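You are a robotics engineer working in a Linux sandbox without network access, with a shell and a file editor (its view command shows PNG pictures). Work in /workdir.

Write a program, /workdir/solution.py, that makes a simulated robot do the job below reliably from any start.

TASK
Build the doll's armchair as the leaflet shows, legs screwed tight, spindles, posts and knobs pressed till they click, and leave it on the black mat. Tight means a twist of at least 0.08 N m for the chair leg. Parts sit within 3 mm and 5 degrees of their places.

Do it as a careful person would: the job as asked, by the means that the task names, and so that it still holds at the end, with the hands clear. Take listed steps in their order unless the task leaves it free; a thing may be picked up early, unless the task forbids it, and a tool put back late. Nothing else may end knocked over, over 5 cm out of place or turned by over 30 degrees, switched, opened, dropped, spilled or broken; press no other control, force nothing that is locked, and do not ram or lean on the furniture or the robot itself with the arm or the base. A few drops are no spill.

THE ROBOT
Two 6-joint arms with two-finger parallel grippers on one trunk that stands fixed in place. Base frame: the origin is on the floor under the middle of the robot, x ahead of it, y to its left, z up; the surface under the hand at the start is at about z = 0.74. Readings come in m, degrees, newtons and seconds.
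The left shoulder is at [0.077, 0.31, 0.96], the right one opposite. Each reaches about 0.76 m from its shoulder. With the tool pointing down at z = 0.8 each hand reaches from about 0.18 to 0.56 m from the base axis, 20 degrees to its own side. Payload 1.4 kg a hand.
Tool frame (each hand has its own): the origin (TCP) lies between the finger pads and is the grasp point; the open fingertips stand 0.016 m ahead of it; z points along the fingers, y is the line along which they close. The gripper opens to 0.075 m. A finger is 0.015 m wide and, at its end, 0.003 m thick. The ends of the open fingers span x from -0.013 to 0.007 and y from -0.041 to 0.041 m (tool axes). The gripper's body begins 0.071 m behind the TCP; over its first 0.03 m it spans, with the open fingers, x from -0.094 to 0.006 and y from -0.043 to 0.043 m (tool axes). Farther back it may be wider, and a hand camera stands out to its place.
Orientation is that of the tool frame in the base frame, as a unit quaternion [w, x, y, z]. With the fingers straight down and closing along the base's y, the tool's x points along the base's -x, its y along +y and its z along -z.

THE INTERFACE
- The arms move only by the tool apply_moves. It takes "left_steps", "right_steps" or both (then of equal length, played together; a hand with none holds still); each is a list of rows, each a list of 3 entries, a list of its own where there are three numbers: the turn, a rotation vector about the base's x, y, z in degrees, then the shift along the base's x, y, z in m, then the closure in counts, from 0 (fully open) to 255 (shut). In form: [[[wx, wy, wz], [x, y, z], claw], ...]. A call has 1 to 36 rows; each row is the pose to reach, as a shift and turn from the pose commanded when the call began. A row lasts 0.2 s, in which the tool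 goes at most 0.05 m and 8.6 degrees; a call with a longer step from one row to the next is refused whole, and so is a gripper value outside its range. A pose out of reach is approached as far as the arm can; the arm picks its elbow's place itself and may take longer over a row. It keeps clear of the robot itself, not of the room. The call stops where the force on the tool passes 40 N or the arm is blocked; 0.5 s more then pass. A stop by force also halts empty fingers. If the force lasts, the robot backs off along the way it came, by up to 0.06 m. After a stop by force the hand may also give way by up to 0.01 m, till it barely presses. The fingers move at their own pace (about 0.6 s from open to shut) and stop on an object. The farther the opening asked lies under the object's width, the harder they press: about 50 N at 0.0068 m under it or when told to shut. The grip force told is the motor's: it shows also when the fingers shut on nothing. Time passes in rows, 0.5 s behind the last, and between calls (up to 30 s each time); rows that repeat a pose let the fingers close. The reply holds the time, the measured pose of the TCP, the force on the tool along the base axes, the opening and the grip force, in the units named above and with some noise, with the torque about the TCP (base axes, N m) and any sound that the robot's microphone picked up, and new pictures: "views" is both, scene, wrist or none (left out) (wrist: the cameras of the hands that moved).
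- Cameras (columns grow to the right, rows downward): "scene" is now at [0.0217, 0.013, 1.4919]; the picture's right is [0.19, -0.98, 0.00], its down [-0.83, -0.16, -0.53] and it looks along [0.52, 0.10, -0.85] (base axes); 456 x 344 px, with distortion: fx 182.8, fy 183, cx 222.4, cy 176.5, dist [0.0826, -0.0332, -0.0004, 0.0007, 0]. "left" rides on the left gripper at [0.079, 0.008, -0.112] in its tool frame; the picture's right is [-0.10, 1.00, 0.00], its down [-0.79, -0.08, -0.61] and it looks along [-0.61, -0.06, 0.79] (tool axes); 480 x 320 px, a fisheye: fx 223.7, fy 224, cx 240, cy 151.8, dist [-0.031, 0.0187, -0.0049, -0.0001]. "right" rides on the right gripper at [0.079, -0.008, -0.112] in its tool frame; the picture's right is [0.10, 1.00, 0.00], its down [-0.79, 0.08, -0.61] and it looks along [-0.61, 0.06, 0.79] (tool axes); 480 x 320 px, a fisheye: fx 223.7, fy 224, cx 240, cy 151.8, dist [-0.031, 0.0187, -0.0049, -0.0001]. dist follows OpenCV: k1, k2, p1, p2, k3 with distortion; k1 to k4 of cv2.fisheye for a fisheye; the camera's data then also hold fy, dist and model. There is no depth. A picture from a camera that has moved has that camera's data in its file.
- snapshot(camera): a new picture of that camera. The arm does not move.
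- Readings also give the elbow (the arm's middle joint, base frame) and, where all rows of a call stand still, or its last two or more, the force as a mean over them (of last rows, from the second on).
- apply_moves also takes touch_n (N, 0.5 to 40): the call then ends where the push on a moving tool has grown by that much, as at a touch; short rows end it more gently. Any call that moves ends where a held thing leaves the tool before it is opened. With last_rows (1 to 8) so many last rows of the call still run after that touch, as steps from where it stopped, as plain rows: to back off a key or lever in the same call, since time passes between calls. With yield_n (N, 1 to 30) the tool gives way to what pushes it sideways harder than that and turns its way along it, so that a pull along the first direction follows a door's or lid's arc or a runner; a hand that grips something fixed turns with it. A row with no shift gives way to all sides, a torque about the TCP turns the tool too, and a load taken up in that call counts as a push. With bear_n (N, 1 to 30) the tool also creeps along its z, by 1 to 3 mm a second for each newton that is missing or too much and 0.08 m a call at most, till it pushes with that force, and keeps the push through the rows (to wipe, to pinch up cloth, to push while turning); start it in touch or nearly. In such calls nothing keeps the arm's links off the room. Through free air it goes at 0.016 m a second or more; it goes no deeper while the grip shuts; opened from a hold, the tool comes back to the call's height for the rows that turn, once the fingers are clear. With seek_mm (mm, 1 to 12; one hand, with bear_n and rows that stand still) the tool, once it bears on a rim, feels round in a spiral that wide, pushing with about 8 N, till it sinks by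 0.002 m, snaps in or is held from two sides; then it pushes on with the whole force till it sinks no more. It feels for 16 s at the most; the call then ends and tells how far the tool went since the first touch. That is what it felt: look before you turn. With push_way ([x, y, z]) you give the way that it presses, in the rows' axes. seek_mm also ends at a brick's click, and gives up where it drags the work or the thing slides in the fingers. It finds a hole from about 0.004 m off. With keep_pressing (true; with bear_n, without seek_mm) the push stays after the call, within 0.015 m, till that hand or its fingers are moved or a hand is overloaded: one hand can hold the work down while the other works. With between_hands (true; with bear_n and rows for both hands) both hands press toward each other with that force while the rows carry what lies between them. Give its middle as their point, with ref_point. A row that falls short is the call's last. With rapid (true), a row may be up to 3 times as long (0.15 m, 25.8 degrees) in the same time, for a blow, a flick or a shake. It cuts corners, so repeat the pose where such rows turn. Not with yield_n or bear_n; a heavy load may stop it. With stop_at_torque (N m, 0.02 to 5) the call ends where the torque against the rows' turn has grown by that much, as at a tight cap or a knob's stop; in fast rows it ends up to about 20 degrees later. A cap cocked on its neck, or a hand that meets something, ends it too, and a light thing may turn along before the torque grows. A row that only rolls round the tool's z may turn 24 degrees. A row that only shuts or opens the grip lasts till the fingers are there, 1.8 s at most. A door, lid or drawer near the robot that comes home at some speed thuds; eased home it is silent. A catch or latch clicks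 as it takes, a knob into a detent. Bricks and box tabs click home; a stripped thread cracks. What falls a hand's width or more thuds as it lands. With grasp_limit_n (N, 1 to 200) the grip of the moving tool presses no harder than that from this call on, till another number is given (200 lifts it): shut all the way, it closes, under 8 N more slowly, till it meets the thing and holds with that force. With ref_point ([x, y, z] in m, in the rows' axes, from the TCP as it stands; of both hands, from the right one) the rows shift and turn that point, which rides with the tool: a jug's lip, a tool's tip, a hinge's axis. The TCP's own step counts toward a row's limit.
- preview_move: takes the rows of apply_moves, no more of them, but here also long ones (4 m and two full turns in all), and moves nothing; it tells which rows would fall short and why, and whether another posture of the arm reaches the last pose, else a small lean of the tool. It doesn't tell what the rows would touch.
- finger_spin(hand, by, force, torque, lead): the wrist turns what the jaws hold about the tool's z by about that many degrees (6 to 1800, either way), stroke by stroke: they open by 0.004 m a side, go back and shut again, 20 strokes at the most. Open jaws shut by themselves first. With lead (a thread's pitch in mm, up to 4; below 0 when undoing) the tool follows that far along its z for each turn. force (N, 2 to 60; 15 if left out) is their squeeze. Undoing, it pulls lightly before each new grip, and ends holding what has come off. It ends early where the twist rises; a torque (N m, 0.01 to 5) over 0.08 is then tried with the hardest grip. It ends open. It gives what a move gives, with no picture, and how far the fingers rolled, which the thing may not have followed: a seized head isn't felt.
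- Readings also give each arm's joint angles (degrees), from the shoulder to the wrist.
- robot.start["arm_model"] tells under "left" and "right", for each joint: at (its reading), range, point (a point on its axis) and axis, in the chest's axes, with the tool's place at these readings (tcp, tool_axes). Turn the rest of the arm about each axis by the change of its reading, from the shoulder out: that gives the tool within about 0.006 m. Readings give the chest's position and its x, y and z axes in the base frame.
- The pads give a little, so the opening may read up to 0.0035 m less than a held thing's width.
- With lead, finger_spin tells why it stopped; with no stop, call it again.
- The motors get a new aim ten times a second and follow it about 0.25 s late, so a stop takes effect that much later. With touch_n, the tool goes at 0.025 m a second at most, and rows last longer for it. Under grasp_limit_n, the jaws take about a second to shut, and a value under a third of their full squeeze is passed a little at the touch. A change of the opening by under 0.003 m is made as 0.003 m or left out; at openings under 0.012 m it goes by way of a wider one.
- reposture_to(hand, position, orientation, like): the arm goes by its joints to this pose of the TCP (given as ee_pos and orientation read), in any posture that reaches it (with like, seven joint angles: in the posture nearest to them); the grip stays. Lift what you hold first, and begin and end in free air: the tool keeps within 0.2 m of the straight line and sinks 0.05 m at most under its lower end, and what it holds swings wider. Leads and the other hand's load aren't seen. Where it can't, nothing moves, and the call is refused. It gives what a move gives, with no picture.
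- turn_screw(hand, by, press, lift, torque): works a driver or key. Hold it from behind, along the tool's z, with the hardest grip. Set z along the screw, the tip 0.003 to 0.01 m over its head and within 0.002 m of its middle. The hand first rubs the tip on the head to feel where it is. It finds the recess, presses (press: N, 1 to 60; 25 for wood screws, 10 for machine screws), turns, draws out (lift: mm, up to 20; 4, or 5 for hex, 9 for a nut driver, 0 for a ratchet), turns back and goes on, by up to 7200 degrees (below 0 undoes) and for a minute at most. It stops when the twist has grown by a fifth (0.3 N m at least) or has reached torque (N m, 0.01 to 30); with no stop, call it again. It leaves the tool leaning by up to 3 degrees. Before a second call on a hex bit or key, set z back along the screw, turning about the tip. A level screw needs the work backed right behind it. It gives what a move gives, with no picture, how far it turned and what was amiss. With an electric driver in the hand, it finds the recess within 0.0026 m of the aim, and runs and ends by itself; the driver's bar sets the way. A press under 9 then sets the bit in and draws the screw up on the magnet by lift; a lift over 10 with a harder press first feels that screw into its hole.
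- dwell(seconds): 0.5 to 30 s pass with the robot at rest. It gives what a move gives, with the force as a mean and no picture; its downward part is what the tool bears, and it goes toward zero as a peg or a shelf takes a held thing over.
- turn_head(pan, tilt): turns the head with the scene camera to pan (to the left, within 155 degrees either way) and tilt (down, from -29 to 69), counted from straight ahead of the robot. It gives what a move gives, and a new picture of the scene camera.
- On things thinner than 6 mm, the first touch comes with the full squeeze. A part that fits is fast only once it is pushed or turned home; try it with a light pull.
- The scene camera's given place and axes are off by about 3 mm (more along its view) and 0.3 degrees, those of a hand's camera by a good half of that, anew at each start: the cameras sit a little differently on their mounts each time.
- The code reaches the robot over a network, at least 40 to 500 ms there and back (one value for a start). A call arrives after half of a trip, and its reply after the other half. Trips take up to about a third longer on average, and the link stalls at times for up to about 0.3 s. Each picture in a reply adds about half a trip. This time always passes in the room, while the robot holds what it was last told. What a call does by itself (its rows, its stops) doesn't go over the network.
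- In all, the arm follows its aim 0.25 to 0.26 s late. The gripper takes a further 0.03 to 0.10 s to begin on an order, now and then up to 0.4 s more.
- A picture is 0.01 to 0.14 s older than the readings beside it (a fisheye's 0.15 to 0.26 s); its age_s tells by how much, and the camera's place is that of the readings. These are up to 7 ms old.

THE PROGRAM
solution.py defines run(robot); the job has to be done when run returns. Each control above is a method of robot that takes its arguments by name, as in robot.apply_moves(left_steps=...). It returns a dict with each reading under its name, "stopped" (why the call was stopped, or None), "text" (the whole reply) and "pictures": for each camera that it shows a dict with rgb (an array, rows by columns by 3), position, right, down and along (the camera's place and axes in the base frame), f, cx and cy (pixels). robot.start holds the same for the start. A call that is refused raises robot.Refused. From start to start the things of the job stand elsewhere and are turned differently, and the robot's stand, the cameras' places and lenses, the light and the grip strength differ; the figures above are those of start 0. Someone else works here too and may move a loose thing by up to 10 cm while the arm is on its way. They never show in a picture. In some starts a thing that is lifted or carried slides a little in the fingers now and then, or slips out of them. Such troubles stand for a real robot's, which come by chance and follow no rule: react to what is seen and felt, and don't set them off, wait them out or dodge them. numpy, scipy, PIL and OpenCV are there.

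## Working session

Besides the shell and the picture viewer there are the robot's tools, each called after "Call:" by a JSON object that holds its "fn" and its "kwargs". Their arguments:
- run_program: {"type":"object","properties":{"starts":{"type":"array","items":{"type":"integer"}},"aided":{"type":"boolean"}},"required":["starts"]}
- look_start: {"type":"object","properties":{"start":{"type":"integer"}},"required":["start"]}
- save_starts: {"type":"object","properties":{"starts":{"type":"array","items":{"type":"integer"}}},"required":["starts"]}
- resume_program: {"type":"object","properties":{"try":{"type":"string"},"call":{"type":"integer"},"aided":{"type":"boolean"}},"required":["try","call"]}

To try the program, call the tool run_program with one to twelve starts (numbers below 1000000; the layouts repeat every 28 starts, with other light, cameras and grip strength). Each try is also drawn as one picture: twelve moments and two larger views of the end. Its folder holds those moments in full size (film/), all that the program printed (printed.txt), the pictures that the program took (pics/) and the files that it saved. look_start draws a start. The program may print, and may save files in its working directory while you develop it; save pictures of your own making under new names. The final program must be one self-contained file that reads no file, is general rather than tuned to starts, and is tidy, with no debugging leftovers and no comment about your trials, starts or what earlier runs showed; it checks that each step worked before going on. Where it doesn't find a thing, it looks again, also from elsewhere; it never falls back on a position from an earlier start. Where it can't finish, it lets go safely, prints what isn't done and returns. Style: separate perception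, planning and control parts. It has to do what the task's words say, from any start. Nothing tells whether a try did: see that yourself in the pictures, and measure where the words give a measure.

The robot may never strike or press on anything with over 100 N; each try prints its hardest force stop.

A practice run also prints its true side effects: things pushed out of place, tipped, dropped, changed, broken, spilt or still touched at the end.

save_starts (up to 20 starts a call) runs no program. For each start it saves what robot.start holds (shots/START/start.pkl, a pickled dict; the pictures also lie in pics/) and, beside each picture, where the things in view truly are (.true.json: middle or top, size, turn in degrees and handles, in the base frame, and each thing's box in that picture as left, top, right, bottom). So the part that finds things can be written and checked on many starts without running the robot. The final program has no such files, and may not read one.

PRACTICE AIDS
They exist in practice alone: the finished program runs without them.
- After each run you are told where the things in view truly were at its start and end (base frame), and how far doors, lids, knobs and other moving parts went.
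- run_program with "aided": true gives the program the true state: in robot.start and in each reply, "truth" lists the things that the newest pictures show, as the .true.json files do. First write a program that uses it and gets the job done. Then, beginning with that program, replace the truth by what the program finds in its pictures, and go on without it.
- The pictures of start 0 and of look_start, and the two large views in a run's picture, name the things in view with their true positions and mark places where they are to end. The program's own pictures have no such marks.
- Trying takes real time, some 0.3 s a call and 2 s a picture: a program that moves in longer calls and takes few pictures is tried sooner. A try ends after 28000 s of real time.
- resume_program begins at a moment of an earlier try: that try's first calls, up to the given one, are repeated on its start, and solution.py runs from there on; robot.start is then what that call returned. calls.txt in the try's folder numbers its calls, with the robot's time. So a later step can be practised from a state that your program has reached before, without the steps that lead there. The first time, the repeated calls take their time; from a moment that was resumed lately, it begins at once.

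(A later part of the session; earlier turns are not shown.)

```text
-0.0447  0.8521] q [-37.  38.  94.   2.  -8.   2.] lag [ 0.2 -0.7 -0.   0.8 -0.2 -0.1] F [ 2.6 -3.  -1.2] M [-0.02 -0.04  0.01] w 41.5 miss [-2.3  1.3 -4.9] [ 0.3  0.5 -0.4]
[67 135s w210] look 0.87/753 | r  r[-0.12 -0.56 -0.04] t[ 4.4 -2.   0.6] | leg 0.72 r[-0.04  0.05 -0.  ] t[0.6 0.3 0.2] | seat 0.85 r[ 0.05  0.01 -0.12] t[-1.8 -1.1 -0.2]
[68 141s w215] right [ 0.5042 -0.0773  0.8209] q [ 26.  69.  32.  82.  14. -85.] lag [ 0.5 -0.3  0.7 -0.9  0.3 -0.4] F [-7.5 -3.3 -0.1] M [-0.03 -0.07 -0.05] w 39.7 miss [-2.4 -0.3 -2. ] [-0.2  1.   0.1]
[69 141s w217] look 0.85/696 | r  r[ 3.09  0.49 -0.3 ] t[-1.9  2.5 -0.7] | seat 0.77 r[ 0.09 -0.13 -0.28] t[0.3 0.3 0.1]
[69 141s w217]   settle False [-6.   0.4 -0.4]
Trouble: a straight move is out of the right hand's reach
[69 141s w217] ## TROUBLE a straight move is out of the right hand's reach glide < glide < arc < screw < mount < persist
Trouble: a straight move is out of the right hand's reach
[72 146s w222] ## TROUBLE a straight move is out of the right hand's reach glide < glide < withdraw < recover < persist
Trouble: a straight move is out of the right hand's reach
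[74 148s w223] ## TROUBLE a straight move is out of the right hand's reach glide < glide < withdraw < recover < persist
Trouble: a straight move is out of the right hand's reach
[76 150s w225] ## TROUBLE a straight move is out of the right hand's reach glide < glide < withdraw < recover < persist
Trouble: a straight move is out of the right hand's reach
[78 152s w227] ## TROUBLE a straight move is out of the right hand's reach glide < glide < withdraw < recover < persist
Trouble: a straight move is out of the right hand's reach
[80 154s w229] ## FAILED Traceback (most recent call last):
  File "solution.py", line 2667, in run
    body(job)
    ~~~~^^^^^
  File "solution.py", line 2684, in body
    job.mount_all(LEG_SEATINGS)
    ~~~~~~~~~~~~~^^^^^^^^^^^^^^
  File "solution.py", line 2465, in mount_all
    self.persist(self.mount, max(places, key=lambda seating: length(origin(self.chair.T @ seating.pose) - foot)))
    ~~~~~~~~~~~~^^^^^^^^^^^^^^^^^^^^^^^^^^^^^^^^^^^^^^^^^^^^^^^^^^^^^^^^^^^^^^^^^^^^^^^^^^^^^^^^^^^^^^^^^^^^^^^^^
  File "solution.py", line 2387, in persist
    raise Stuck(str(trouble))
<run_path>.Stuck: a straight move is out of the right hand's reach

[82 156s w230] ## undone ['4 x leg', '3 x spindle', '2 x tall post', '2 x short post', '2 x arm', '1 x crest', '2 x knob', 'standing the chair on the mat']
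[82 156s w230] ## END cpu 18

start 5: the program ran to its end; ended at 1001 s after 391 calls; force stops 0; side effects: none; picture: runs/013_start5/film.png
truly, at the start (base frame, m): black mat top [0.38, -0.012, 0.742], turned -90.0 degrees; chair seat middle [0.365, -0.015, 0.757], turned 82.0 degrees; chair arm middle [0.295, 0.216, 0.747], turned -33.0 degrees; chair arm middle [0.534, 0.04, 0.747], turned 173.0 degrees; crest rail middle [0.273, -0.333, 0.753], turned 57.0 degrees; chair leg middle [0.49, 0.327, 0.796], turned 90.0 degrees; chair leg middle [0.49, 0.271, 0.796], turned 90.0 degrees; chair leg middle [0.49, 0.215, 0.796], turned 90.0 degrees; chair leg middle [0.49, 0.159, 0.796], turned 90.0 degrees; dark back spindle middle [0.38, -0.202, 0.826], turned -90.0 degrees; dark back spindle middle [0.38, -0.247, 0.826], turned -90.0 degrees; dark back spindle middle [0.38, -0.293, 0.826], turned -90.0 degrees; tall back post middle [0.49, -0.296, 0.84], turned -90.0 degrees; tall back post middle [0.49, -0.345, 0.84], turned -90.0 degrees; short arm post middle [0.49, -0.2, 0.789], turned -90.0 degrees; short arm post middle [0.49, -0.248, 0.789], turned -90.0 degrees
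truly, at the end (base frame, m): black mat top [0.38, -0.012, 0.742], turned -90.0 degrees; chair seat middle [0.361, -0.001, 0.757], turned 47.0 degrees; chair arm middle [0.295, 0.216, 0.747], turned -33.0 degrees; chair arm middle [0.534, 0.04, 0.747], turned 173.0 degrees; crest rail middle [0.273, -0.333, 0.753], turned 57.0 degrees; chair leg middle [0.364, 0.084, 0.81], turned 47.0 degrees; chair leg middle [0.277, -0.01, 0.81], turned 78.0 degrees; chair leg middle [0.448, 0.007, 0.81], turned 92.0 degrees; chair leg middle [0.361, -0.088, 0.81], turned 78.0 degrees; dark back spindle middle [0.38, -0.202, 0.826], turned -90.0 degrees; dark back spindle middle [0.38, -0.247, 0.826], turned -90.0 degrees; dark back spindle middle [0.38, -0.293, 0.826], turned -90.0 degrees; tall back post middle [0.49, -0.296, 0.84], turned -90.0 degrees; tall back post middle [0.49, -0.345, 0.84], turned -90.0 degrees; short arm post middle [0.49, -0.2, 0.789], turned -90.0 degrees; short arm post middle [0.49, -0.248, 0.789], turned -90.0 degrees
5.   9. -39.] lag [ 0.6 -0.5  0.3 -0.8 -1.   1.4] F [ 1.1 -1.7  6.5] M [0.03 0.02 0.14] w 21.7 miss [-0.  -0.2 -0.7] [ 0.1 -0.   0.9]
[371 795s w1533] look 0.85/1008 | l  r[ 0.05 -0.01  0.02] t[-0.7 -0.2 -0.4] | seat 0.79 r[-0.06 -0.04 -4.12] t[ 4.4 -4.1  0. ]
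[372 797s w1537] left [0.3636 0.0804 0.8197] q [-38.  22. 114.  23.   6. -27.] lag [ 0.5 -0.4  0.1 -0.7 -1.   1.6] F [ 2.7 -2.9  5. ] M [0.23 0.12 0.18] w 21.7 miss [ 0.2  0.2 -0.3] [-0.  -0.1  1.3]
[373 797s w1539] look 0.85/1241 | l  r[-0.01 -0.04  0.02] t[-0.3 -0.4 -0.1] | seat 0.81 r[-0.05 -0.02 -3.35] t[ 3.5 -3.2  0. ]
[374 798s w1543] left [0.3626 0.0813 0.8194] q [-38.  22. 115.  22.   3. -16.] lag [ 0.5 -0.2 -0.2 -0.5 -1.2  1.9] F [-0.1 -2.   4.4] M [0.14 0.08 0.29] w 21.7 miss [-0.7  0.7 -0.6] [ 0.1 -0.1  1.5]
[375 798s w1544] look 0.87/1289 | l  r[ 0.02 -0.07 -0.2 ] t[-0.5  0.1 -0.3] | seat 0.81 r[-0.04 -0.02  4.9 ] t[-7.   4.2 -0. ]
[377 804s w1552] left [0.3485 0.0875 0.8763] q [-39.  13. 112.  33.   3. -16.] lag [-0.2 -0.6 -0.8  0.3  0.2 -0. ] F [ 3.4 -1.6 -2.3] M [-0.02 -0.04 -0.05] w 39.5 miss [-0.5 -0.3 -2.2] [-0.   0.3  0.2]
[377 804s w1552] ##  screwed 1092.0 seat loose [ 0.362 -0.004  0.751] x-42 z[-0. -0. -1.]
[377 804s w1552] CHECKPOINT ## mounted leg
Trouble: no way to turn the chair over
[379 810s w1632] ## TROUBLE no way to turn the chair over plan_laying < turn_upright < persist
Trouble: no way to turn the chair over
[381 842s w1725] ## TROUBLE no way to turn the chair over plan_laying < turn_upright < persist
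Trouble: no way to turn the chair over
[383 873s w1830] ## TROUBLE no way to turn the chair over plan_laying < turn_upright < persist
Trouble: no way to turn the chair over
[385 905s w1933] ## TROUBLE no way to turn the chair over plan_laying < turn_upright < persist
Trouble: no way to turn the chair over
[387 937s w2066] ## TROUBLE no way to turn the chair over plan_laying < turn_upright < persist
Trouble: no way to turn the chair over
[389 969s w2174] ## FAILED Traceback (most recent call last):
  File "solution.py", line 2667, in run
    body(job)
    ~~~~^^^^^
  File "solution.py", line 2686, in body
    job.persist(job.turn_upright)
    ~~~~~~~~~~~^^^^^^^^^^^^^^^^^^
  File "solution.py", line 2387, in persist
    raise Stuck(str(trouble))
<run_path>.Stuck: no way to turn the chair over

[391 1001s w2205] ## undone ['3 x spindle', '2 x tall post', '2 x short post', '2 x arm', '1 x crest', '2 x knob', 'standing the chair on the mat']
[391 1001s w2205] ## END cpu 509

start 7: the program ran to its end; ended at 1512 s after 571 calls; force stops 0; side effects: none; picture: runs/013_start7/film.png
truly, at the start (base frame, m): black mat top [0.43, -0.012, 0.742], turned -90.0 degrees; chair seat middle [0.434, -0.001, 0.757], turned 82.0 degrees; chair arm middle [0.308, 0.267, 0.747], turned 84.0 degrees; chair arm middle [0.298, 0.419, 0.747], turned 127.0 degrees; crest rail middle [0.476, -0.278, 0.753], turned 84.0 degrees; chair leg middle [0.54, 0.327, 0.796], turned 90.0 degrees; chair leg middle [0.54, 0.271, 0.796], turned 90.0 degrees; chair leg middle [0.54, 0.215, 0.796], turned 90.0 degrees; chair leg middle [0.54, 0.159, 0.796], turned 90.0 degrees; dark back spindle middle [0.43, -0.202, 0.826], turned -90.0 degrees; dark back spindle middle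 [0.43, -0.247, 0.826], turned -90.0 degrees; dark back spindle middle [0.43, -0.293, 0.826], turned -90.0 degrees; tall back post middle [0.54, -0.296, 0.84], turned -90.0 degrees; tall back post middle [0.54, -0.345, 0.84], turned -90.0 degrees; short arm post middle [0.54, -0.2, 0.789], turned -90.0 degrees; short arm post middle [0.54, -0.248, 0.789], turned -90.0 degrees
truly, at the end (base frame, m): black mat top [0.43, -0.012, 0.742], turned -90.0 degrees; chair seat middle [0.418, 0.0, 0.846], turned -120.0 degrees; chair arm middle [0.308, 0.267, 0.747], turned 84.0 degrees; chair arm middle [0.298, 0.419, 0.747], turned 127.0 degrees; crest rail middle [0.476, -0.278, 0.753], turned 84.0 degrees; chair leg middle [0.339, -0.028, 0.792], turned -136.0 degrees; chair leg middle [0.403, 0.083, 0.792], turned -166.0 degrees; chair leg middle [0.437, -0.085, 0.792], turned -61.0 degrees; chair leg middle [0.502, 0.025, 0.792], turned -45.0 degrees; dark back spindle middle [0.413, -0.05, 0.867], turned -48.0 degrees; dark back spindle middle [0.43, -0.247, 0.826], turned -90.0 degrees; dark back spindle middle [0.43, -0.293, 0.826], turned -90.0 degrees; tall back post middle [0.54, -0.296, 0.84], turned -90.0 degrees; tall back post middle [0.54, -0.345, 0.84], turned -90.0 degrees; short arm post middle [0.54, -0.2, 0.789], turned -90.0 degrees; short arm post middle [0.54, -0.248, 0.789], turned -90.0 degrees
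04 -0.01 -0.12] t[ 0.1  0.  -0. ]
[561 1476s w2681]   settle False spindle pins [[2.3, 0.2, 15.3]] tilt [ 0.  -0.4 -0. ] F [2.4 2.9 1.5] click False
[562 1479s w2686] right [ 0.481  -0.0012  0.98  ] q [34. 33. 66. 45.  5. -6.] lag [-0.2 -0.3  1.5 -1.3 -0.1 -0. ] F [2.  1.8 3.8] M [-0.1   0.12 -0.04] w 7.0 miss [0.5 0.2 5.2] [ 0.6 -0.4  0. ]
[562 1479s w2686]   rel spindle pins [[1.9, 0.2, 10.3]] tilt [ 0.2 -0.7  0. ] F [2.  1.8 3.8] click False
[562 1479s w2686] ##   landed 12.0 spindle pins [[1.9, 0.2, 10.3]] tilt [ 0.2 -0.7  0. ] F [2.  1.8 3.8] click False
[564 1491s w2717] right [ 0.4808 -0.0002  0.98  ] q [34. 33. 65. 46.  5. -6.] lag [ 0.3 -0.7  1.7 -1.5 -0.1  0.6] F [3.3 2.1 5.8] M [-0.09  0.1   0.06] w 7.0 miss [0.3 1.2 3.2] [ 0.2 -0.3  0.1]
[564 1491s w2717]   rel spindle pins [[1.7, 0.4, 10.2]] tilt [-0.1 -0.3  0.1] F [3.3 2.1 5.8] click False
[564 1491s w2717] ##   scrubbed spindle pins [[1.7, 0.4, 10.2]] tilt [-0.1 -0.3  0.1] F [3.3 2.1 5.8] click False
[565 1494s w2723] right [ 0.4801 -0.0019  0.985 ] q [34. 34. 64. 48.  5. -6.] lag [-0.3  0.6 -0.4  0.3  0.2  0.4] F [-1.1 -0.3  0.1] M [ 0.   -0.05 -0.03] w 7.0 miss [-0.5 -0.6 -0.8] [-0.1  0.1 -0.1]
[565 1494s w2723]   rel spindle pins [[-1.0, -0.1, 15.2]] tilt [-0.   0.1 -0.1] F [-1.1 -0.3  0.1] click False
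Trouble: the spindle does not find its place
[565 1494s w2723] ## FAILED Traceback (most recent call last):
  File "solution.py", line 2667, in run
    body(job)
    ~~~~^^^^^
  File "solution.py", line 2689, in body
    for seatings in UPPER_SEATINGS: job.mount_all(seatings)
                                    ~~~~~~~~~~~~~^^^^^^^^^^
  File "solution.py", line 2465, in mount_all
    self.persist(self.mount, max(places, key=lambda seating: length(origin(self.chair.T @ seating.pose) - foot)))
    ~~~~~~~~~~~~^^^^^^^^^^^^^^^^^^^^^^^^^^^^^^^^^^^^^^^^^^^^^^^^^^^^^^^^^^^^^^^^^^^^^^^^^^^^^^^^^^^^^^^^^^^^^^^^^
  File "solution.py", line 2387, in persist
    raise Stuck(str(trouble))
<run_path>.Stuck: the spindle does not find its place

[568 1501s w2738] ##   push None spindle pins [[-0.8, -0.8, 15.3]] tilt [ 0.   0.1 -0.2] F [-3.9 -2.4 -2.1] click False 
[570 1506s w2746] right [ 0.4603 -0.0226  1.0246] q [33. 28. 63. 54.  5. -7.] lag [-0.3 -1.4  0.1  0.3  0.5 -0.2] F [-2.2 -0.9 -3.3] M [ 0.03 -0.08 -0.04] w 19.0 miss [ 1.5  0.3 -3.4] [-0.2  0.3  0. ]
[571 1511s w2755] ## undone ['3 x spindle', '2 x tall post', '2 x short post', '2 x arm', '1 x crest', '2 x knob']
[571 1511s w2755] ## END cpu 93

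start 8: the program ran to its end; ended at 927 s after 402 calls; force stops 0; side effects: none; picture: runs/013_start8/film.png
truly, at the start (base frame, m): black mat top [0.38, 0.088, 0.742], turned -90.0 degrees; chair seat middle [0.4, 0.086, 0.757], turned 82.0 degrees; chair arm middle [0.21, 0.152, 0.747], turned 177.0 degrees; chair arm middle [0.386, 0.411, 0.747], turned -175.0 degrees; crest rail middle [0.365, -0.293, 0.753], turned -12.0 degrees; chair leg middle [0.49, 0.427, 0.796], turned 90.0 degrees; chair leg middle [0.49, 0.371, 0.796], turned 90.0 degrees; chair leg middle [0.49, 0.315, 0.796], turned 90.0 degrees; chair leg middle [0.49, 0.259, 0.796], turned 90.0 degrees; dark back spindle middle [0.38, -0.101, 0.826], turned -90.0 degrees; dark back spindle middle [0.38, -0.147, 0.826], turned -90.0 degrees; dark back spindle middle [0.38, -0.193, 0.826], turned -90.0 degrees; tall back post middle [0.49, -0.196, 0.84], turned -90.0 degrees; tall back post middle [0.49, -0.244, 0.84], turned -90.0 degrees; short arm post middle [0.49, -0.1, 0.789], turned -90.0 degrees; short arm post middle [0.49, -0.148, 0.789], turned -90.0 degrees
truly, at the end (base frame, m): black mat top [0.38, 0.088, 0.742], turned -90.0 degrees; chair seat middle [0.4, 0.086, 0.757], turned 82.0 degrees; chair arm middle [0.21, 0.152, 0.747], turned 177.0 degrees; chair arm middle [0.36, 0.461, 0.747], turned -177.0 degrees; crest rail middle [0.365, -0.293, 0.753], turned -12.0 degrees; chair leg middle [0.49, 0.427, 0.796], turned 90.0 degrees; chair leg middle [0.49, 0.371, 0.796], turned 90.0 degrees; chair leg middle [0.49, 0.315, 0.796], turned 90.0 degrees; chair leg middle [0.49, 0.259, 0.796], turned 90.0 degrees; dark back spindle middle [0.38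, -0.101, 0.826], turned -90.0 degrees; dark back spindle middle [0.38, -0.147, 0.826], turned -90.0 degrees; dark back spindle middle [0.38, -0.193, 0.826], turned -90.0 degrees; tall back post middle [0.49, -0.196, 0.84], turned -90.0 degrees; tall back post middle [0.49, -0.244, 0.84], turned -90.0 degrees; short arm post middle [0.49, -0.1, 0.789], turned -90.0 degrees; short arm post middle [0.49, -0.148, 0.789], turned -90.0 degrees
0.08  0.05 -0.01] t[0.2 0.1 0. ]
[367 842s w1239] ##  inspect [ 0.385 -0.271  0.749] False knob
[369 846s w1244] look 0.91/507 | l  r[0.1  0.11 0.06] t[ 0.4 -0.3  0. ]
[371 850s w1251] look 0.93/489 | l  r[ 0.07 -0.01  0.02] t[-0.1 -0.2  0.7]
[374 860s w1266] look 0.82/537 | r  r[0.06 0.21 0.14] t[-0.1 -0.7  0.7]
[374 860s w1266] identify 0.43 knob loose [ 0.495 -0.083  0.749] x-179 z[-1.   -0.01  0.  ]
[374 860s w1266] ##  inspect [ 0.485 -0.072  0.749] False knob
[376 866s w1274] look 0.90/1260 | r  r[-0.03  0.09 -0.1 ] t[ 0.6  0.1 -0. ]
[378 869s w1280] look 0.85/742 | r  r[-0.13 -0.13  0.02] t[-0.5  0.3 -0.2]
[378 869s w1280] ##  inspect [ 0.463 -0.094  0.749] False knob
[380 872s w1285] look 0.89/568 | r  r[0.17 0.06 0.11] t[-1.3  0.6 -0.3]
[382 878s w1293] look 0.85/423 | l  r[ 0.16 -0.13 -0.08] t[-0.2 -0.7  0.3]
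[382 878s w1294] identify 0.53 knob loose [0.501 0.234 0.749] x-178 z[-1.   -0.03  0.  ]
[382 878s w1294] ##  inspect [0.495 0.225 0.749] False knob
[385 885s w1302] look 0.90/597 | r  r[ 0.04  0.12 -0.04] t[ 0.2 -0.2 -0.2]
[387 888s w1307] look 0.92/832 | r  r[-0.12  0.06  0.1 ] t[0.2 0.4 0.5]
[387 888s w1307] ##  inspect [ 0.169 -0.125  0.749] False knob
[389 893s w1314] look 0.91/945 | r  r[0.08 0.07 0.12] t[-1.5 -0.3 -0.8]
[391 896s w1319] look 0.89/577 | l  r[0.13 0.08 0.19] t[ 1.   0.2 -0. ]
[391 896s w1319] identify 0.47 knob loose [0.477 0.234 0.749] x2 z[1.   0.03 0.  ]
[391 896s w1319] ##  inspect [0.471 0.206 0.751] False knob
[393 901s w1325] look 0.87/603 | r  r[-0.18  0.29  0.  ] t[ 0.5  0.3 -0.3]
[395 905s w1331] look 0.89/867 | r  r[ 0.15 -0.16  0.09] t[1.1 0.9 0.7]
[398 912s w1341] look 1.00/209 | r  r[-0.06  0.02 -0.06] t[-0.1 -0.1 -0.1]
[398 912s w1341] identify 0.31 knob loose [ 0.15  -0.367  0.749] x-89 z[ 0.02 -1.    0.  ]
[398 912s w1341] ##  inspect [ 0.171 -0.334  0.753] False knob
Trouble: the knob is not found
[398 912s w1341] ## FAILED Traceback (most recent call last):
  File "solution.py", line 2666, in run
    job.get_ready(); checkpoint(job, '## ready')
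    ~~~~~~~~~~~~~^^
  File "solution.py", line 2483, in get_ready
    self.persist(self.finder.find_loose_parts)
    ~~~~~~~~~~~~^^^^^^^^^^^^^^^^^^^^^^^^^^^^^^
  File "solution.py", line 2387, in persist
    raise Stuck(str(trouble))
<run_path>.Stuck: the knob is not found

[402 926s w1356] ## undone ['4 x leg', '3 x spindle', '2 x tall post', '2 x short post', '2 x arm', '1 x crest', '2 x knob', 'standing the chair on the mat']
[402 926s w1356] ## END cpu 111

start 12: the program ran to its end; ended at 813 s after 389 calls; force stops 0; side effects: none; picture: runs/013_start12/film.png
truly, at the start (base frame, m): black mat top [0.43, 0.138, 0.742], turned -90.0 degrees; chair seat middle [0.411, 0.138, 0.757], turned 98.0 degrees; chair arm middle [0.444, 0.312, 0.747], turned 107.0 degrees; chair arm middle [0.439, 0.456, 0.747], turned -46.0 degrees; crest rail middle [0.33, -0.18, 0.753], turned -146.0 degrees; chair leg middle [0.54, 0.477, 0.796], turned 90.0 degrees; chair leg middle [0.54, 0.421, 0.796], turned 90.0 degrees; chair leg middle [0.54, 0.365, 0.796], turned 90.0 degrees; chair leg middle [0.54, 0.309, 0.796], turned 90.0 degrees; dark back spindle middle [0.43, -0.051, 0.826], turned -90.0 degrees; dark back spindle middle [0.43, -0.097, 0.826], turned -90.0 degrees; dark back spindle middle [0.43, -0.143, 0.826], turned -90.0 degrees; tall back post middle [0.54, -0.146, 0.84], turned -90.0 degrees; tall back post middle [0.54, -0.194, 0.84], turned -90.0 degrees; short arm post middle [0.54, -0.05, 0.789], turned -90.0 degrees; short arm post middle [0.54, -0.098, 0.789], turned -90.0 degrees
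truly, at the end (base frame, m): black mat top [0.43, 0.138, 0.742], turned -90.0 degrees; chair seat middle [0.411, 0.138, 0.757], turned 98.0 degrees; chair arm middle [0.444, 0.312, 0.747], turned 107.0 degrees; chair arm middle [0.439, 0.456, 0.747], turned -46.0 degrees; crest rail middle [0.33, -0.18, 0.753], turned -146.0 degrees; chair leg middle [0.54, 0.477, 0.796], turned 90.0 degrees; chair leg middle [0.54, 0.421, 0.796], turned 90.0 degrees; chair leg middle [0.54, 0.365, 0.796], turned 90.0 degrees; chair leg middle [0.54, 0.309, 0.796], turned 90.0 degrees; dark back spindle middle [0.43, -0.051, 0.826], turned -90.0 degrees; dark back spindle middle [0.43, -0.097, 0.826], turned -90.0 degrees; dark back spindle middle [0.43, -0.143, 0.826], turned -90.0 degrees; tall back post middle [0.54, -0.146, 0.84], turned -90.0 degrees; tall back post middle [0.54, -0.194, 0.84], turned -90.0 degrees; short arm post middle [0.54, -0.05, 0.789], turned -90.0 degrees; short arm post middle [0.54, -0.098, 0.789], turned -90.0 degrees
1/534 | l  r[0.16 0.01 0.07] t[ 0.1  0.1 -0.2]
[357 744s w1164] look 0.82/914 | l  r[ 0.09 -0.01  0.06] t[-0.6  0.1  0. ]
[357 744s w1165] identify 0.47 knob loose [0.513 0.346 0.749] x-167 z[-0.97 -0.23  0.  ]
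[357 744s w1165] ##  inspect [0.506 0.348 0.749] False knob
[359 750s w1174] look 0.88/594 | l  r[ 0.09 -0.04 -0.07] t[-0.3 -0.2  0.1]
[359 750s w1174] ##  inspect [0.501 0.31  0.749] False knob
[361 756s w1181] look 0.90/644 | l  r[ 0.11  0.12 -0.02] t[0.4 0.  0.3]
[361 756s w1184] ##  inspect [ 0.51  -0.123  0.749] False knob
[363 761s w1190] look 0.87/931 | r  r[0.01 0.01 0.03] t[-0.7 -0.4 -1.1]
[365 764s w1195] look 0.88/749 | l  r[ 0.   -0.02  0.12] t[ 0.5 -0.5 -0.5]
[365 764s w1195] ##  inspect [0.418 0.287 0.749] False knob
[367 766s w1199] look 0.87/904 | l  r[-0.08  0.07 -0.11] t[ 0.6  0.5 -0.3]
[369 770s w1205] look 0.83/913 | l  r[ 0.12  0.11 -0.06] t[-0.1 -0.  -0.1]
[369 770s w1205] identify 0.34 knob loose [0.513 0.348 0.749] x-147 z[-0.84 -0.54  0.  ]
[369 770s w1205] ##  inspect [0.506 0.358 0.749] False knob
[371 774s w1213] look 0.90/377 | l  r[-0.19 -0.09 -0.  ] t[-0.1 -0.6  0.1]
[373 780s w1222] look 0.87/656 | l  r[ 0.07 -0.01  0.06] t[-0.2 -0.3 -0.2]
[373 780s w1222] identify 0.30 knob loose [0.515 0.345 0.749] x-148 z[-0.85 -0.53  0.  ]
[373 780s w1222] ##  inspect [0.504 0.307 0.749] False knob
[375 784s w1229] look 0.83/677 | l  r[0.1  0.01 0.03] t[-0.4 -0.2 -0.5]
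[377 787s w1235] look 0.83/609 | r  r[-0.08  0.1  -0.01] t[ 0.   0.4 -0.5]
[379 790s w1240] look 0.88/515 | l  r[ 0.09  0.09 -0.04] t[ 0.6 -0.4  0.5]
[381 794s w1247] look 0.85/464 | l  r[ 0.05 -0.03 -0.05] t[ 0.5  0.3 -0.8]
[383 797s w1252] look 0.89/485 | l  r[-0.02 -0.09  0.02] t[-0.2 -0.   0.4]
[383 797s w1252] ##  inspect [0.384 0.41  0.753] False knob
[385 801s w1258] look 0.91/344 | l  r[-0.16 -0.06  0.16] t[-0.5 -0.2  0.3]
Trouble: the knob is not found
[385 801s w1258] ## FAILED Traceback (most recent call last):
  File "solution.py", line 2666, in run
    job.get_ready(); checkpoint(job, '## ready')
    ~~~~~~~~~~~~~^^
  File "solution.py", line 2483, in get_ready
    self.persist(self.finder.find_loose_parts)
    ~~~~~~~~~~~~^^^^^^^^^^^^^^^^^^^^^^^^^^^^^^
  File "solution.py", line 2387, in persist
    raise Stuck(str(trouble))
<run_path>.Stuck: the knob is not found

[389 813s w1272] ## undone ['4 x leg', '3 x spindle', '2 x tall post', '2 x short post', '2 x arm', '1 x crest', '2 x knob', 'standing the chair on the mat']
[389 813s w1272] ## END cpu 106

start 14: the program ran to its end; ended at 1140 s after 518 calls; force stops 0; side effects: none; picture: runs/013_start14/film.png
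truly, at the start (base frame, m): black mat top [0.43, 0.088, 0.742], turned -90.0 degrees; chair seat middle [0.417, 0.093, 0.757], turned 99.0 degrees; chair arm middle [0.285, 0.384, 0.747], turned 42.0 degrees; chair arm middle [0.412, 0.507, 0.747], turned -113.0 degrees; crest rail middle [0.291, -0.209, 0.753], turned 90.0 degrees; chair leg middle [0.54, 0.427, 0.796], turned 90.0 degrees; chair leg middle [0.54, 0.371, 0.796], turned 90.0 degrees; chair leg middle [0.54, 0.315, 0.796], turned 90.0 degrees; chair leg middle [0.54, 0.259, 0.796], turned 90.0 degrees; dark back spindle middle [0.43, -0.102, 0.826], turned -90.0 degrees; dark back spindle middle [0.43, -0.147, 0.826], turned -90.0 degrees; dark back spindle middle [0.43, -0.193, 0.826], turned -90.0 degrees; tall back post middle [0.54, -0.196, 0.84], turned -90.0 degrees; tall back post middle [0.54, -0.245, 0.84], turned -90.0 degrees; short arm post middle [0.54, -0.1, 0.789], turned -90.0 degrees; short arm post middle [0.54, -0.148, 0.789], turned -90.0 degrees
truly, at the end (base frame, m): chair seat middle [0.432, 0.072, 0.846], turned -136.0 degrees; chair arm middle [0.285, 0.384, 0.747], turned 42.0 degrees; chair arm middle [0.412, 0.507, 0.747], turned -113.0 degrees; crest rail middle [0.291, -0.209, 0.753], turned 90.0 degrees; chair leg middle [0.348, 0.067, 0.792], turned -120.0 degrees; chair leg middle [0.44, 0.156, 0.792], turned 179.0 degrees; chair leg middle [0.427, -0.015, 0.792], turned 179.0 degrees; dark back spindle middle [0.44, 0.086, 0.867], turned 65.0 degrees; dark back spindle middle [0.43, -0.147, 0.826], turned -90.0 degrees; dark back spindle middle [0.43, -0.193, 0.826], turned -90.0 degrees; tall back post middle [0.54, -0.196, 0.84], turned -90.0 degrees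; tall back post middle [0.54, -0.245, 0.84], turned -90.0 degrees; short arm post middle [0.54, -0.1, 0.789], turned -90.0 degrees; short arm post middle [0.54, -0.148, 0.789], turned -90.0 degrees; acorn knob middle [0.422, 0.25, 0.749], turned -176.0 degrees; acorn knob middle [0.463, 0.292, 0.749], turned 108.0 degrees
 ]
[508 1108s w2045]   settle True spindle pins [[-0.1, 0.2, 16.4]] tilt [-0.   0.1 -0. ] F [ 0.1 -0.1 -0.5] click False
[509 1110s w2048] left [0.488  0.0536 0.9814] q [-30.  28.  71.  45.  -1.  -0.] lag [-0.2 -0.5  1.1 -1.   0.1 -0.3] F [ 3.4 -2.1  3.4] M [ 0.09  0.13 -0.01] w 7.6 miss [ 0.7 -0.4  6.2] [-0.5 -0.4  0.3]
[509 1110s w2048]   rel spindle pins [[2.1, -0.4, 11.3]] tilt [-0.2 -0.6  0.3] F [ 3.4 -2.1  3.4] click False
[509 1110s w2048] ##   landed 12.0 spindle pins [[2.1, -0.4, 11.3]] tilt [-0.2 -0.6  0.3] F [ 3.4 -2.1  3.4] click False
[511 1121s w2063] left [0.4874 0.0531 0.9811] q [-30.  28.  71.  45.  -1.  -0.] lag [ 0.3 -0.9  1.3 -1.3 -0.3  0.4] F [ 3.8 -2.6  5.3] M [0.03 0.05 0.04] w 7.6 miss [ 0.1 -0.9  3.9] [-0.  -0.1 -0. ]
[511 1121s w2063]   rel spindle pins [[0.8, -0.6, 10.9]] tilt [ 0.1 -0.1 -0. ] F [ 3.8 -2.6  5.3] click False
[511 1121s w2063] ##   scrubbed spindle pins [[0.8, -0.6, 10.9]] tilt [ 0.1 -0.1 -0. ] F [ 3.8 -2.6  5.3] click False
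[512 1123s w2065] left [0.4864 0.0547 0.9872] q [-30.  28.  70.  46.  -1.   0.] lag [ 0.2  0.3 -1.2  0.9 -0.4  0. ] F [-2.7  1.2 -1.7] M [-0.02 -0.02  0.03] w 7.6 miss [-0.9  0.7  1.1] [-0.  -0.3 -0.2]
[512 1123s w2065]   rel spindle pins [[-0.7, 0.3, 17.1]] tilt [ 0.1 -0.2 -0.2] F [-2.7  1.2 -1.7] click False
Trouble: the spindle does not find its place
[512 1123s w2065] ## FAILED Traceback (most recent call last):
  File "solution.py", line 2667, in run
    body(job)
    ~~~~^^^^^
  File "solution.py", line 2689, in body
    for seatings in UPPER_SEATINGS: job.mount_all(seatings)
                                    ~~~~~~~~~~~~~^^^^^^^^^^
  File "solution.py", line 2465, in mount_all
    self.persist(self.mount, max(places, key=lambda seating: length(origin(self.chair.T @ seating.pose) - foot)))
    ~~~~~~~~~~~~^^^^^^^^^^^^^^^^^^^^^^^^^^^^^^^^^^^^^^^^^^^^^^^^^^^^^^^^^^^^^^^^^^^^^^^^^^^^^^^^^^^^^^^^^^^^^^^^^
  File "solution.py", line 2387, in persist
    raise Stuck(str(trouble))
<run_path>.Stuck: the spindle does not find its place

[513 1124s w2067] ##   push None spindle pins [[-0.6, 0.3, 17.4]] tilt [ 0.1 -0.3 -0.2] F [-2.6  1.2 -2. ] click False 
[515 1129s w2071] left [0.463  0.0686 1.0355] q [-30.  23.  66.  56.  -1.   0.] lag [ 0.2 -1.  -0.5  0.5 -0.5  0.3] F [-0.1 -0.8 -0.6] M [-0.02 -0.07  0.05] w 19.6 miss [-0.2  0.1 -1. ] [0.1 0.2 0. ]
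[518 1140s w2080] ## undone ['3 x spindle', '2 x tall post', '2 x short post', '2 x arm', '1 x crest', '2 x knob']
[518 1140s w2080] ## END cpu 61

start 19: the program ran to its end; ended at 708 s after 282 calls; force stops 0; side effects: none; picture: runs/013_start19/film.png
truly, at the start (base frame, m): black mat top [0.33, 0.088, 0.742], turned -90.0 degrees; chair seat middle [0.334, 0.08, 0.757], turned 97.0 degrees; chair arm middle [0.307, 0.327, 0.747], turned 35.0 degrees; chair arm middle [0.427, 0.527, 0.747], turned -38.0 degrees; crest rail middle [0.599, -0.297, 0.753], turned 146.0 degrees; chair leg middle [0.44, 0.427, 0.796], turned 90.0 degrees; chair leg middle [0.44, 0.371, 0.796], turned 90.0 degrees; chair leg middle [0.44, 0.315, 0.796], turned 90.0 degrees; chair leg middle [0.44, 0.259, 0.796], turned 90.0 degrees; dark back spindle middle [0.33, -0.102, 0.826], turned -90.0 degrees; dark back spindle middle [0.33, -0.147, 0.826], turned -90.0 degrees; dark back spindle middle [0.33, -0.193, 0.826], turned -90.0 degrees; tall back post middle [0.44, -0.196, 0.84], turned -90.0 degrees; tall back post middle [0.44, -0.245, 0.84], turned -90.0 degrees; short arm post middle [0.44, -0.1, 0.789], turned -90.0 degrees; short arm post middle [0.44, -0.148, 0.789], turned -90.0 degrees
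truly, at the end (base frame, m): black mat top [0.33, 0.088, 0.742], turned -90.0 degrees; chair seat middle [0.334, 0.08, 0.757], turned 97.0 degrees; chair arm middle [0.307, 0.327, 0.747], turned 35.0 degrees; chair arm middle [0.427, 0.527, 0.747], turned -38.0 degrees; crest rail middle [0.599, -0.297, 0.753], turned 146.0 degrees; chair leg middle [0.44, 0.427, 0.796], turned 90.0 degrees; chair leg middle [0.44, 0.371, 0.796], turned 90.0 degrees; chair leg middle [0.44, 0.315, 0.796], turned 90.0 degrees; chair leg middle [0.44, 0.259, 0.796], turned 90.0 degrees; dark back spindle middle [0.33, -0.102, 0.826], turned -90.0 degrees; dark back spindle middle [0.33, -0.147, 0.826], turned -90.0 degrees; dark back spindle middle [0.33, -0.193, 0.826], turned -90.0 degrees; tall back post middle [0.44, -0.196, 0.84], turned -90.0 degrees; tall back post middle [0.44, -0.245, 0.84], turned -90.0 degrees; short arm post middle [0.44, -0.1, 0.789], turned -90.0 degrees; short arm post middle [0.44, -0.148, 0.789], turned -90.0 degrees
] t[-0.4  1.  -0.4]
[244 611s w833] identify 0.63 arm loose [0.428 0.523 0.747] x53 z[0. 0. 1.]
[244 611s w833] ##  inspect [0.427 0.525 0.747] False arm
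[246 614s w838] look 0.73/748 | l  r[ 0.05 -0.03 -0.19] t[ 0.3 -0.7  0. ]
[246 614s w838] identify 0.60 arm loose [0.428 0.523 0.747] x53 z[0. 0. 1.]
[246 614s w838] ##  inspect [0.411 0.503 0.747] False arm
[248 621s w846] look 0.98/137 | r  r[0.01 0.06 0.03] t[ 0.4 -0.6  0. ]
[250 625s w852] look 0.89/626 | r  r[-0.13 -0.    0.08] t[ 0.1  0.  -0.2]
[252 629s w859] look 0.90/920 | r  r[0.04 0.13 0.05] t[ 0.1  0.2 -0.1]
[254 635s w867] look 0.90/558 | r  r[-0.03 -0.15  0.15] t[0.1 0.5 0. ]
[256 639s w874] look 0.90/1335 | r  r[ 0.13  0.17 -0.13] t[ 1.7 -1.   0.3]
[258 646s w885] look 0.85/535 | r  r[ 0.28 -0.   -0.13] t[ 0.3 -0.4 -1. ]
[260 651s w892] look 0.84/707 | r  r[ 0.11 -0.05  0.05] t[-0.2 -0.2  0.3]
[262 657s w901] look 0.88/517 | l  r[0.05 0.01 0.07] t[-0.3  0.3 -0.5]
[264 660s w907] look 0.84/1047 | l  r[-0.04  0.07  0.02] t[ 0.5 -0.2  0.1]
[266 665s w914] look 0.86/369 | l  r[-0.05  0.01 -0.07] t[-0.3 -0.   0.5]
[268 671s w922] look 0.82/292 | l  r[ 0.05 -0.15  0.13] t[0.4 0.3 0.9]
[270 676s w931] look 0.77/764 | l  r[-0.    0.14  0.08] t[ 0.5 -0.2 -0.4]
[270 676s w931] identify 0.61 arm loose [0.428 0.523 0.747] x52 z[0. 0. 1.]
[270 676s w931] ##  inspect [0.426 0.523 0.747] False arm
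[272 679s w936] look 0.74/757 | l  r[ 0.1  -0.07 -0.1 ] t[-0.4 -0.   0.2]
[272 679s w936] identify 0.59 arm loose [0.428 0.523 0.747] x53 z[0. 0. 1.]
[272 679s w936] ##  inspect [0.41  0.501 0.747] False arm
[274 684s w944] look 0.80/478 | l  r[-0.01 -0.1  -0.14] t[-0.1  0.1 -0.3]
[276 688s w950] look 0.86/323 | l  r[-0.01 -0.09  0.08] t[-0.3 -1.1 -0.1]
[278 694s w958] look 0.75/769 | l  r[-0.01 -0.04 -0.01] t[-0.6  0.5 -0. ]
[278 694s w958] ##  inspect [0.4   0.487 0.755] False arm
Trouble: the arm is not found
[278 694s w958] ## FAILED Traceback (most recent call last):
  File "solution.py", line 2666, in run
    job.get_ready(); checkpoint(job, '## ready')
    ~~~~~~~~~~~~~^^
  File "solution.py", line 2483, in get_ready
    self.persist(self.finder.find_loose_parts)
    ~~~~~~~~~~~~^^^^^^^^^^^^^^^^^^^^^^^^^^^^^^
  File "solution.py", line 2387, in persist
    raise Stuck(str(trouble))
<run_path>.Stuck: the arm is not found

[282 707s w974] ## undone ['4 x leg', '3 x spindle', '2 x tall post', '2 x short post', '2 x arm', '1 x crest', '2 x knob', 'standing the chair on the mat']
[282 707s w974] ## END cpu 75

start 21: the program ran to its end; ended at 1145 s after 515 calls; force stops 0; side effects: none; picture: runs/013_start21/film.png
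truly, at the start (base frame, m): black mat top [0.43, -0.012, 0.742], turned -90.0 degrees; chair seat middle [0.427, -0.013, 0.757], turned 88.0 degrees; chair arm middle [0.302, 0.145, 0.747], turned 123.0 degrees; chair arm middle [0.307, 0.275, 0.747], turned -155.0 degrees; crest rail middle [0.327, -0.222, 0.753], turned -23.0 degrees; chair leg middle [0.54, 0.327, 0.796], turned 90.0 degrees; chair leg middle [0.54, 0.271, 0.796], turned 90.0 degrees; chair leg middle [0.54, 0.215, 0.796], turned 90.0 degrees; chair leg middle [0.54, 0.159, 0.796], turned 90.0 degrees; dark back spindle middle [0.43, -0.202, 0.826], turned -90.0 degrees; dark back spindle middle [0.43, -0.247, 0.826], turned -90.0 degrees; dark back spindle middle [0.43, -0.293, 0.826], turned -90.0 degrees; tall back post middle [0.54, -0.296, 0.84], turned -90.0 degrees; tall back post middle [0.54, -0.345, 0.84], turned -90.0 degrees; short arm post middle [0.54, -0.2, 0.789], turned -90.0 degrees; short arm post middle [0.54, -0.248, 0.789], turned -90.0 degrees
truly, at the end (base frame, m): black mat top [0.43, -0.012, 0.742], turned -90.0 degrees; chair seat middle [0.417, -0.024, 0.846], turned -135.0 degrees; chair arm middle [0.302, 0.145, 0.747], turned 123.0 degrees; chair arm middle [0.373, 0.274, 0.747], turned -156.0 degrees; crest rail middle [0.327, -0.222, 0.753], turned -23.0 degrees; chair leg middle [0.333, -0.03, 0.792], turned -120.0 degrees; chair leg middle [0.424, 0.06, 0.792], turned -150.0 degrees; chair leg middle [0.413, -0.111, 0.792], turned -165.0 degrees; dark back spindle middle [0.476, -0.041, 0.926], turned -60.0 degrees; dark back spindle middle [0.43, -0.247, 0.826], turned -90.0 degrees; dark back spindle middle [0.43, -0.293, 0.826], turned -90.0 degrees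; tall back post middle [0.54, -0.296, 0.84], turned -90.0 degrees; tall back post middle [0.54, -0.345, 0.84], turned -90.0 degrees; short arm post middle [0.54, -0.2, 0.789], turned -90.0 degrees; short arm post middle [0.54, -0.248, 0.789], turned -90.0 degrees; red finial middle [0.37, 0.595, 0.751], turned -90.0 degrees
] F [-4.9 -2.2 -0.4] click False
[498 1115s w2015] ##   push 4.0 spindle pins [[-2.1, 0.7, -2.1]] tilt [0.1 0.4 0.3] F [-4.7 -2.9  1.7] click False 
[499 1117s w2017] ##   push 8.0 spindle pins [[-2.8, 1.0, -2.8]] tilt [0.2 0.7 0.5] F [-1.8  0.1  7.4] click False 
[500 1118s w2019] ##   push 12.0 spindle pins [[-3.7, 1.0, -4.1]] tilt [0.2 0.9 0.5] F [ 1.   2.7 14.8] click False 
[501 1120s w2022] ##   push 17.0 spindle pins [[-5.4, 0.8, -5.1]] tilt [0.2 1.2 0.5] F [-3.9 -0.5 14.5] click False 
[502 1121s w2024] ##   push 22.0 spindle pins [[-8.9, 0.5, -8.3]] tilt [0.1 2.1 0.6] F [-1.2  0.3 20.1] click False 
[503 1123s w2026] ##   push 27.0 spindle pins [[-11.3, 0.2, -12.9]] tilt [0.  2.8 0.6] F [ 1.4  1.8 25.2] click False 
[504 1124s w2028] ##   push 32.0 spindle pins [[-12.1, 0.2, -15.2]] tilt [0.  3.1 0.6] F [ 2.9  2.6 30.1] click False 
[505 1126s w2031] ##   push None spindle pins [[-3.2, 0.6, -2.3]] tilt [0.2 0.9 0.4] F [5.4 3.8 5. ] click False 
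[507 1126s w2034] look 0.79/642 0.84/451 | l  r[-0.06 -0.08  0.03] t[-0.3 -0.1  0. ] | r  r[ 0.03 -0.38  0.05] t[-1.4  0.2 -0.3] | spindle 0.74 r[-0.01 -0.33  0.01] t[-0.6  0.2  1. ] | seat 0.78 r[-0.04  0.02 -0.04] t[ 0.6 -0.3  0. ]
[509 1131s w2038] right [ 0.4469 -0.0622  1.0095] q [32. 25. 68. 57. -0.  5.] lag [ 0.1 -0.9 -0.8  0.5  0.1  0.4] F [ 0.1 -0.7 -0.5] M [ 0.04 -0.02  0.  ] w 19.2 miss [-0.  -0.5 -2.1] [-0.2  0.4 -0. ]
[511 1131s w2041] look 0.79/670 0.87/399 | l  r[-0.01 -0.02  0.02] t[-0.1 -0.1 -0.1] | r  r[ 0.    0.25 -0.04] t[ 1.  -0.4 -0.6] | spindle 0.81 r[ 0.02 -0.52 -0.  ] t[-1.1  1.5 -1. ] | seat 0.79 r[-0.04 -0.04 -0.06] t[-0.1 -0.   0. ]
Trouble: the spindle is not home
[511 1131s w2041] ## FAILED Traceback (most recent call last):
  File "solution.py", line 2667, in run
    body(job)
    ~~~~^^^^^
  File "solution.py", line 2689, in body
    for seatings in UPPER_SEATINGS: job.mount_all(seatings)
                                    ~~~~~~~~~~~~~^^^^^^^^^^
  File "solution.py", line 2465, in mount_all
    self.persist(self.mount, max(places, key=lambda seating: length(origin(self.chair.T @ seating.pose) - foot)))
    ~~~~~~~~~~~~^^^^^^^^^^^^^^^^^^^^^^^^^^^^^^^^^^^^^^^^^^^^^^^^^^^^^^^^^^^^^^^^^^^^^^^^^^^^^^^^^^^^^^^^^^^^^^^^^
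  File "solution.py", line 2387, in persist
    raise Stuck(str(trouble))
<run_path>.Stuck: the spindle is not home

[515 1145s w2049] ## undone ['3 x spindle', '2 x tall post', '2 x short post', '2 x arm', '1 x crest', '2 x knob']
[515 1145s w2049] ## END cpu 69

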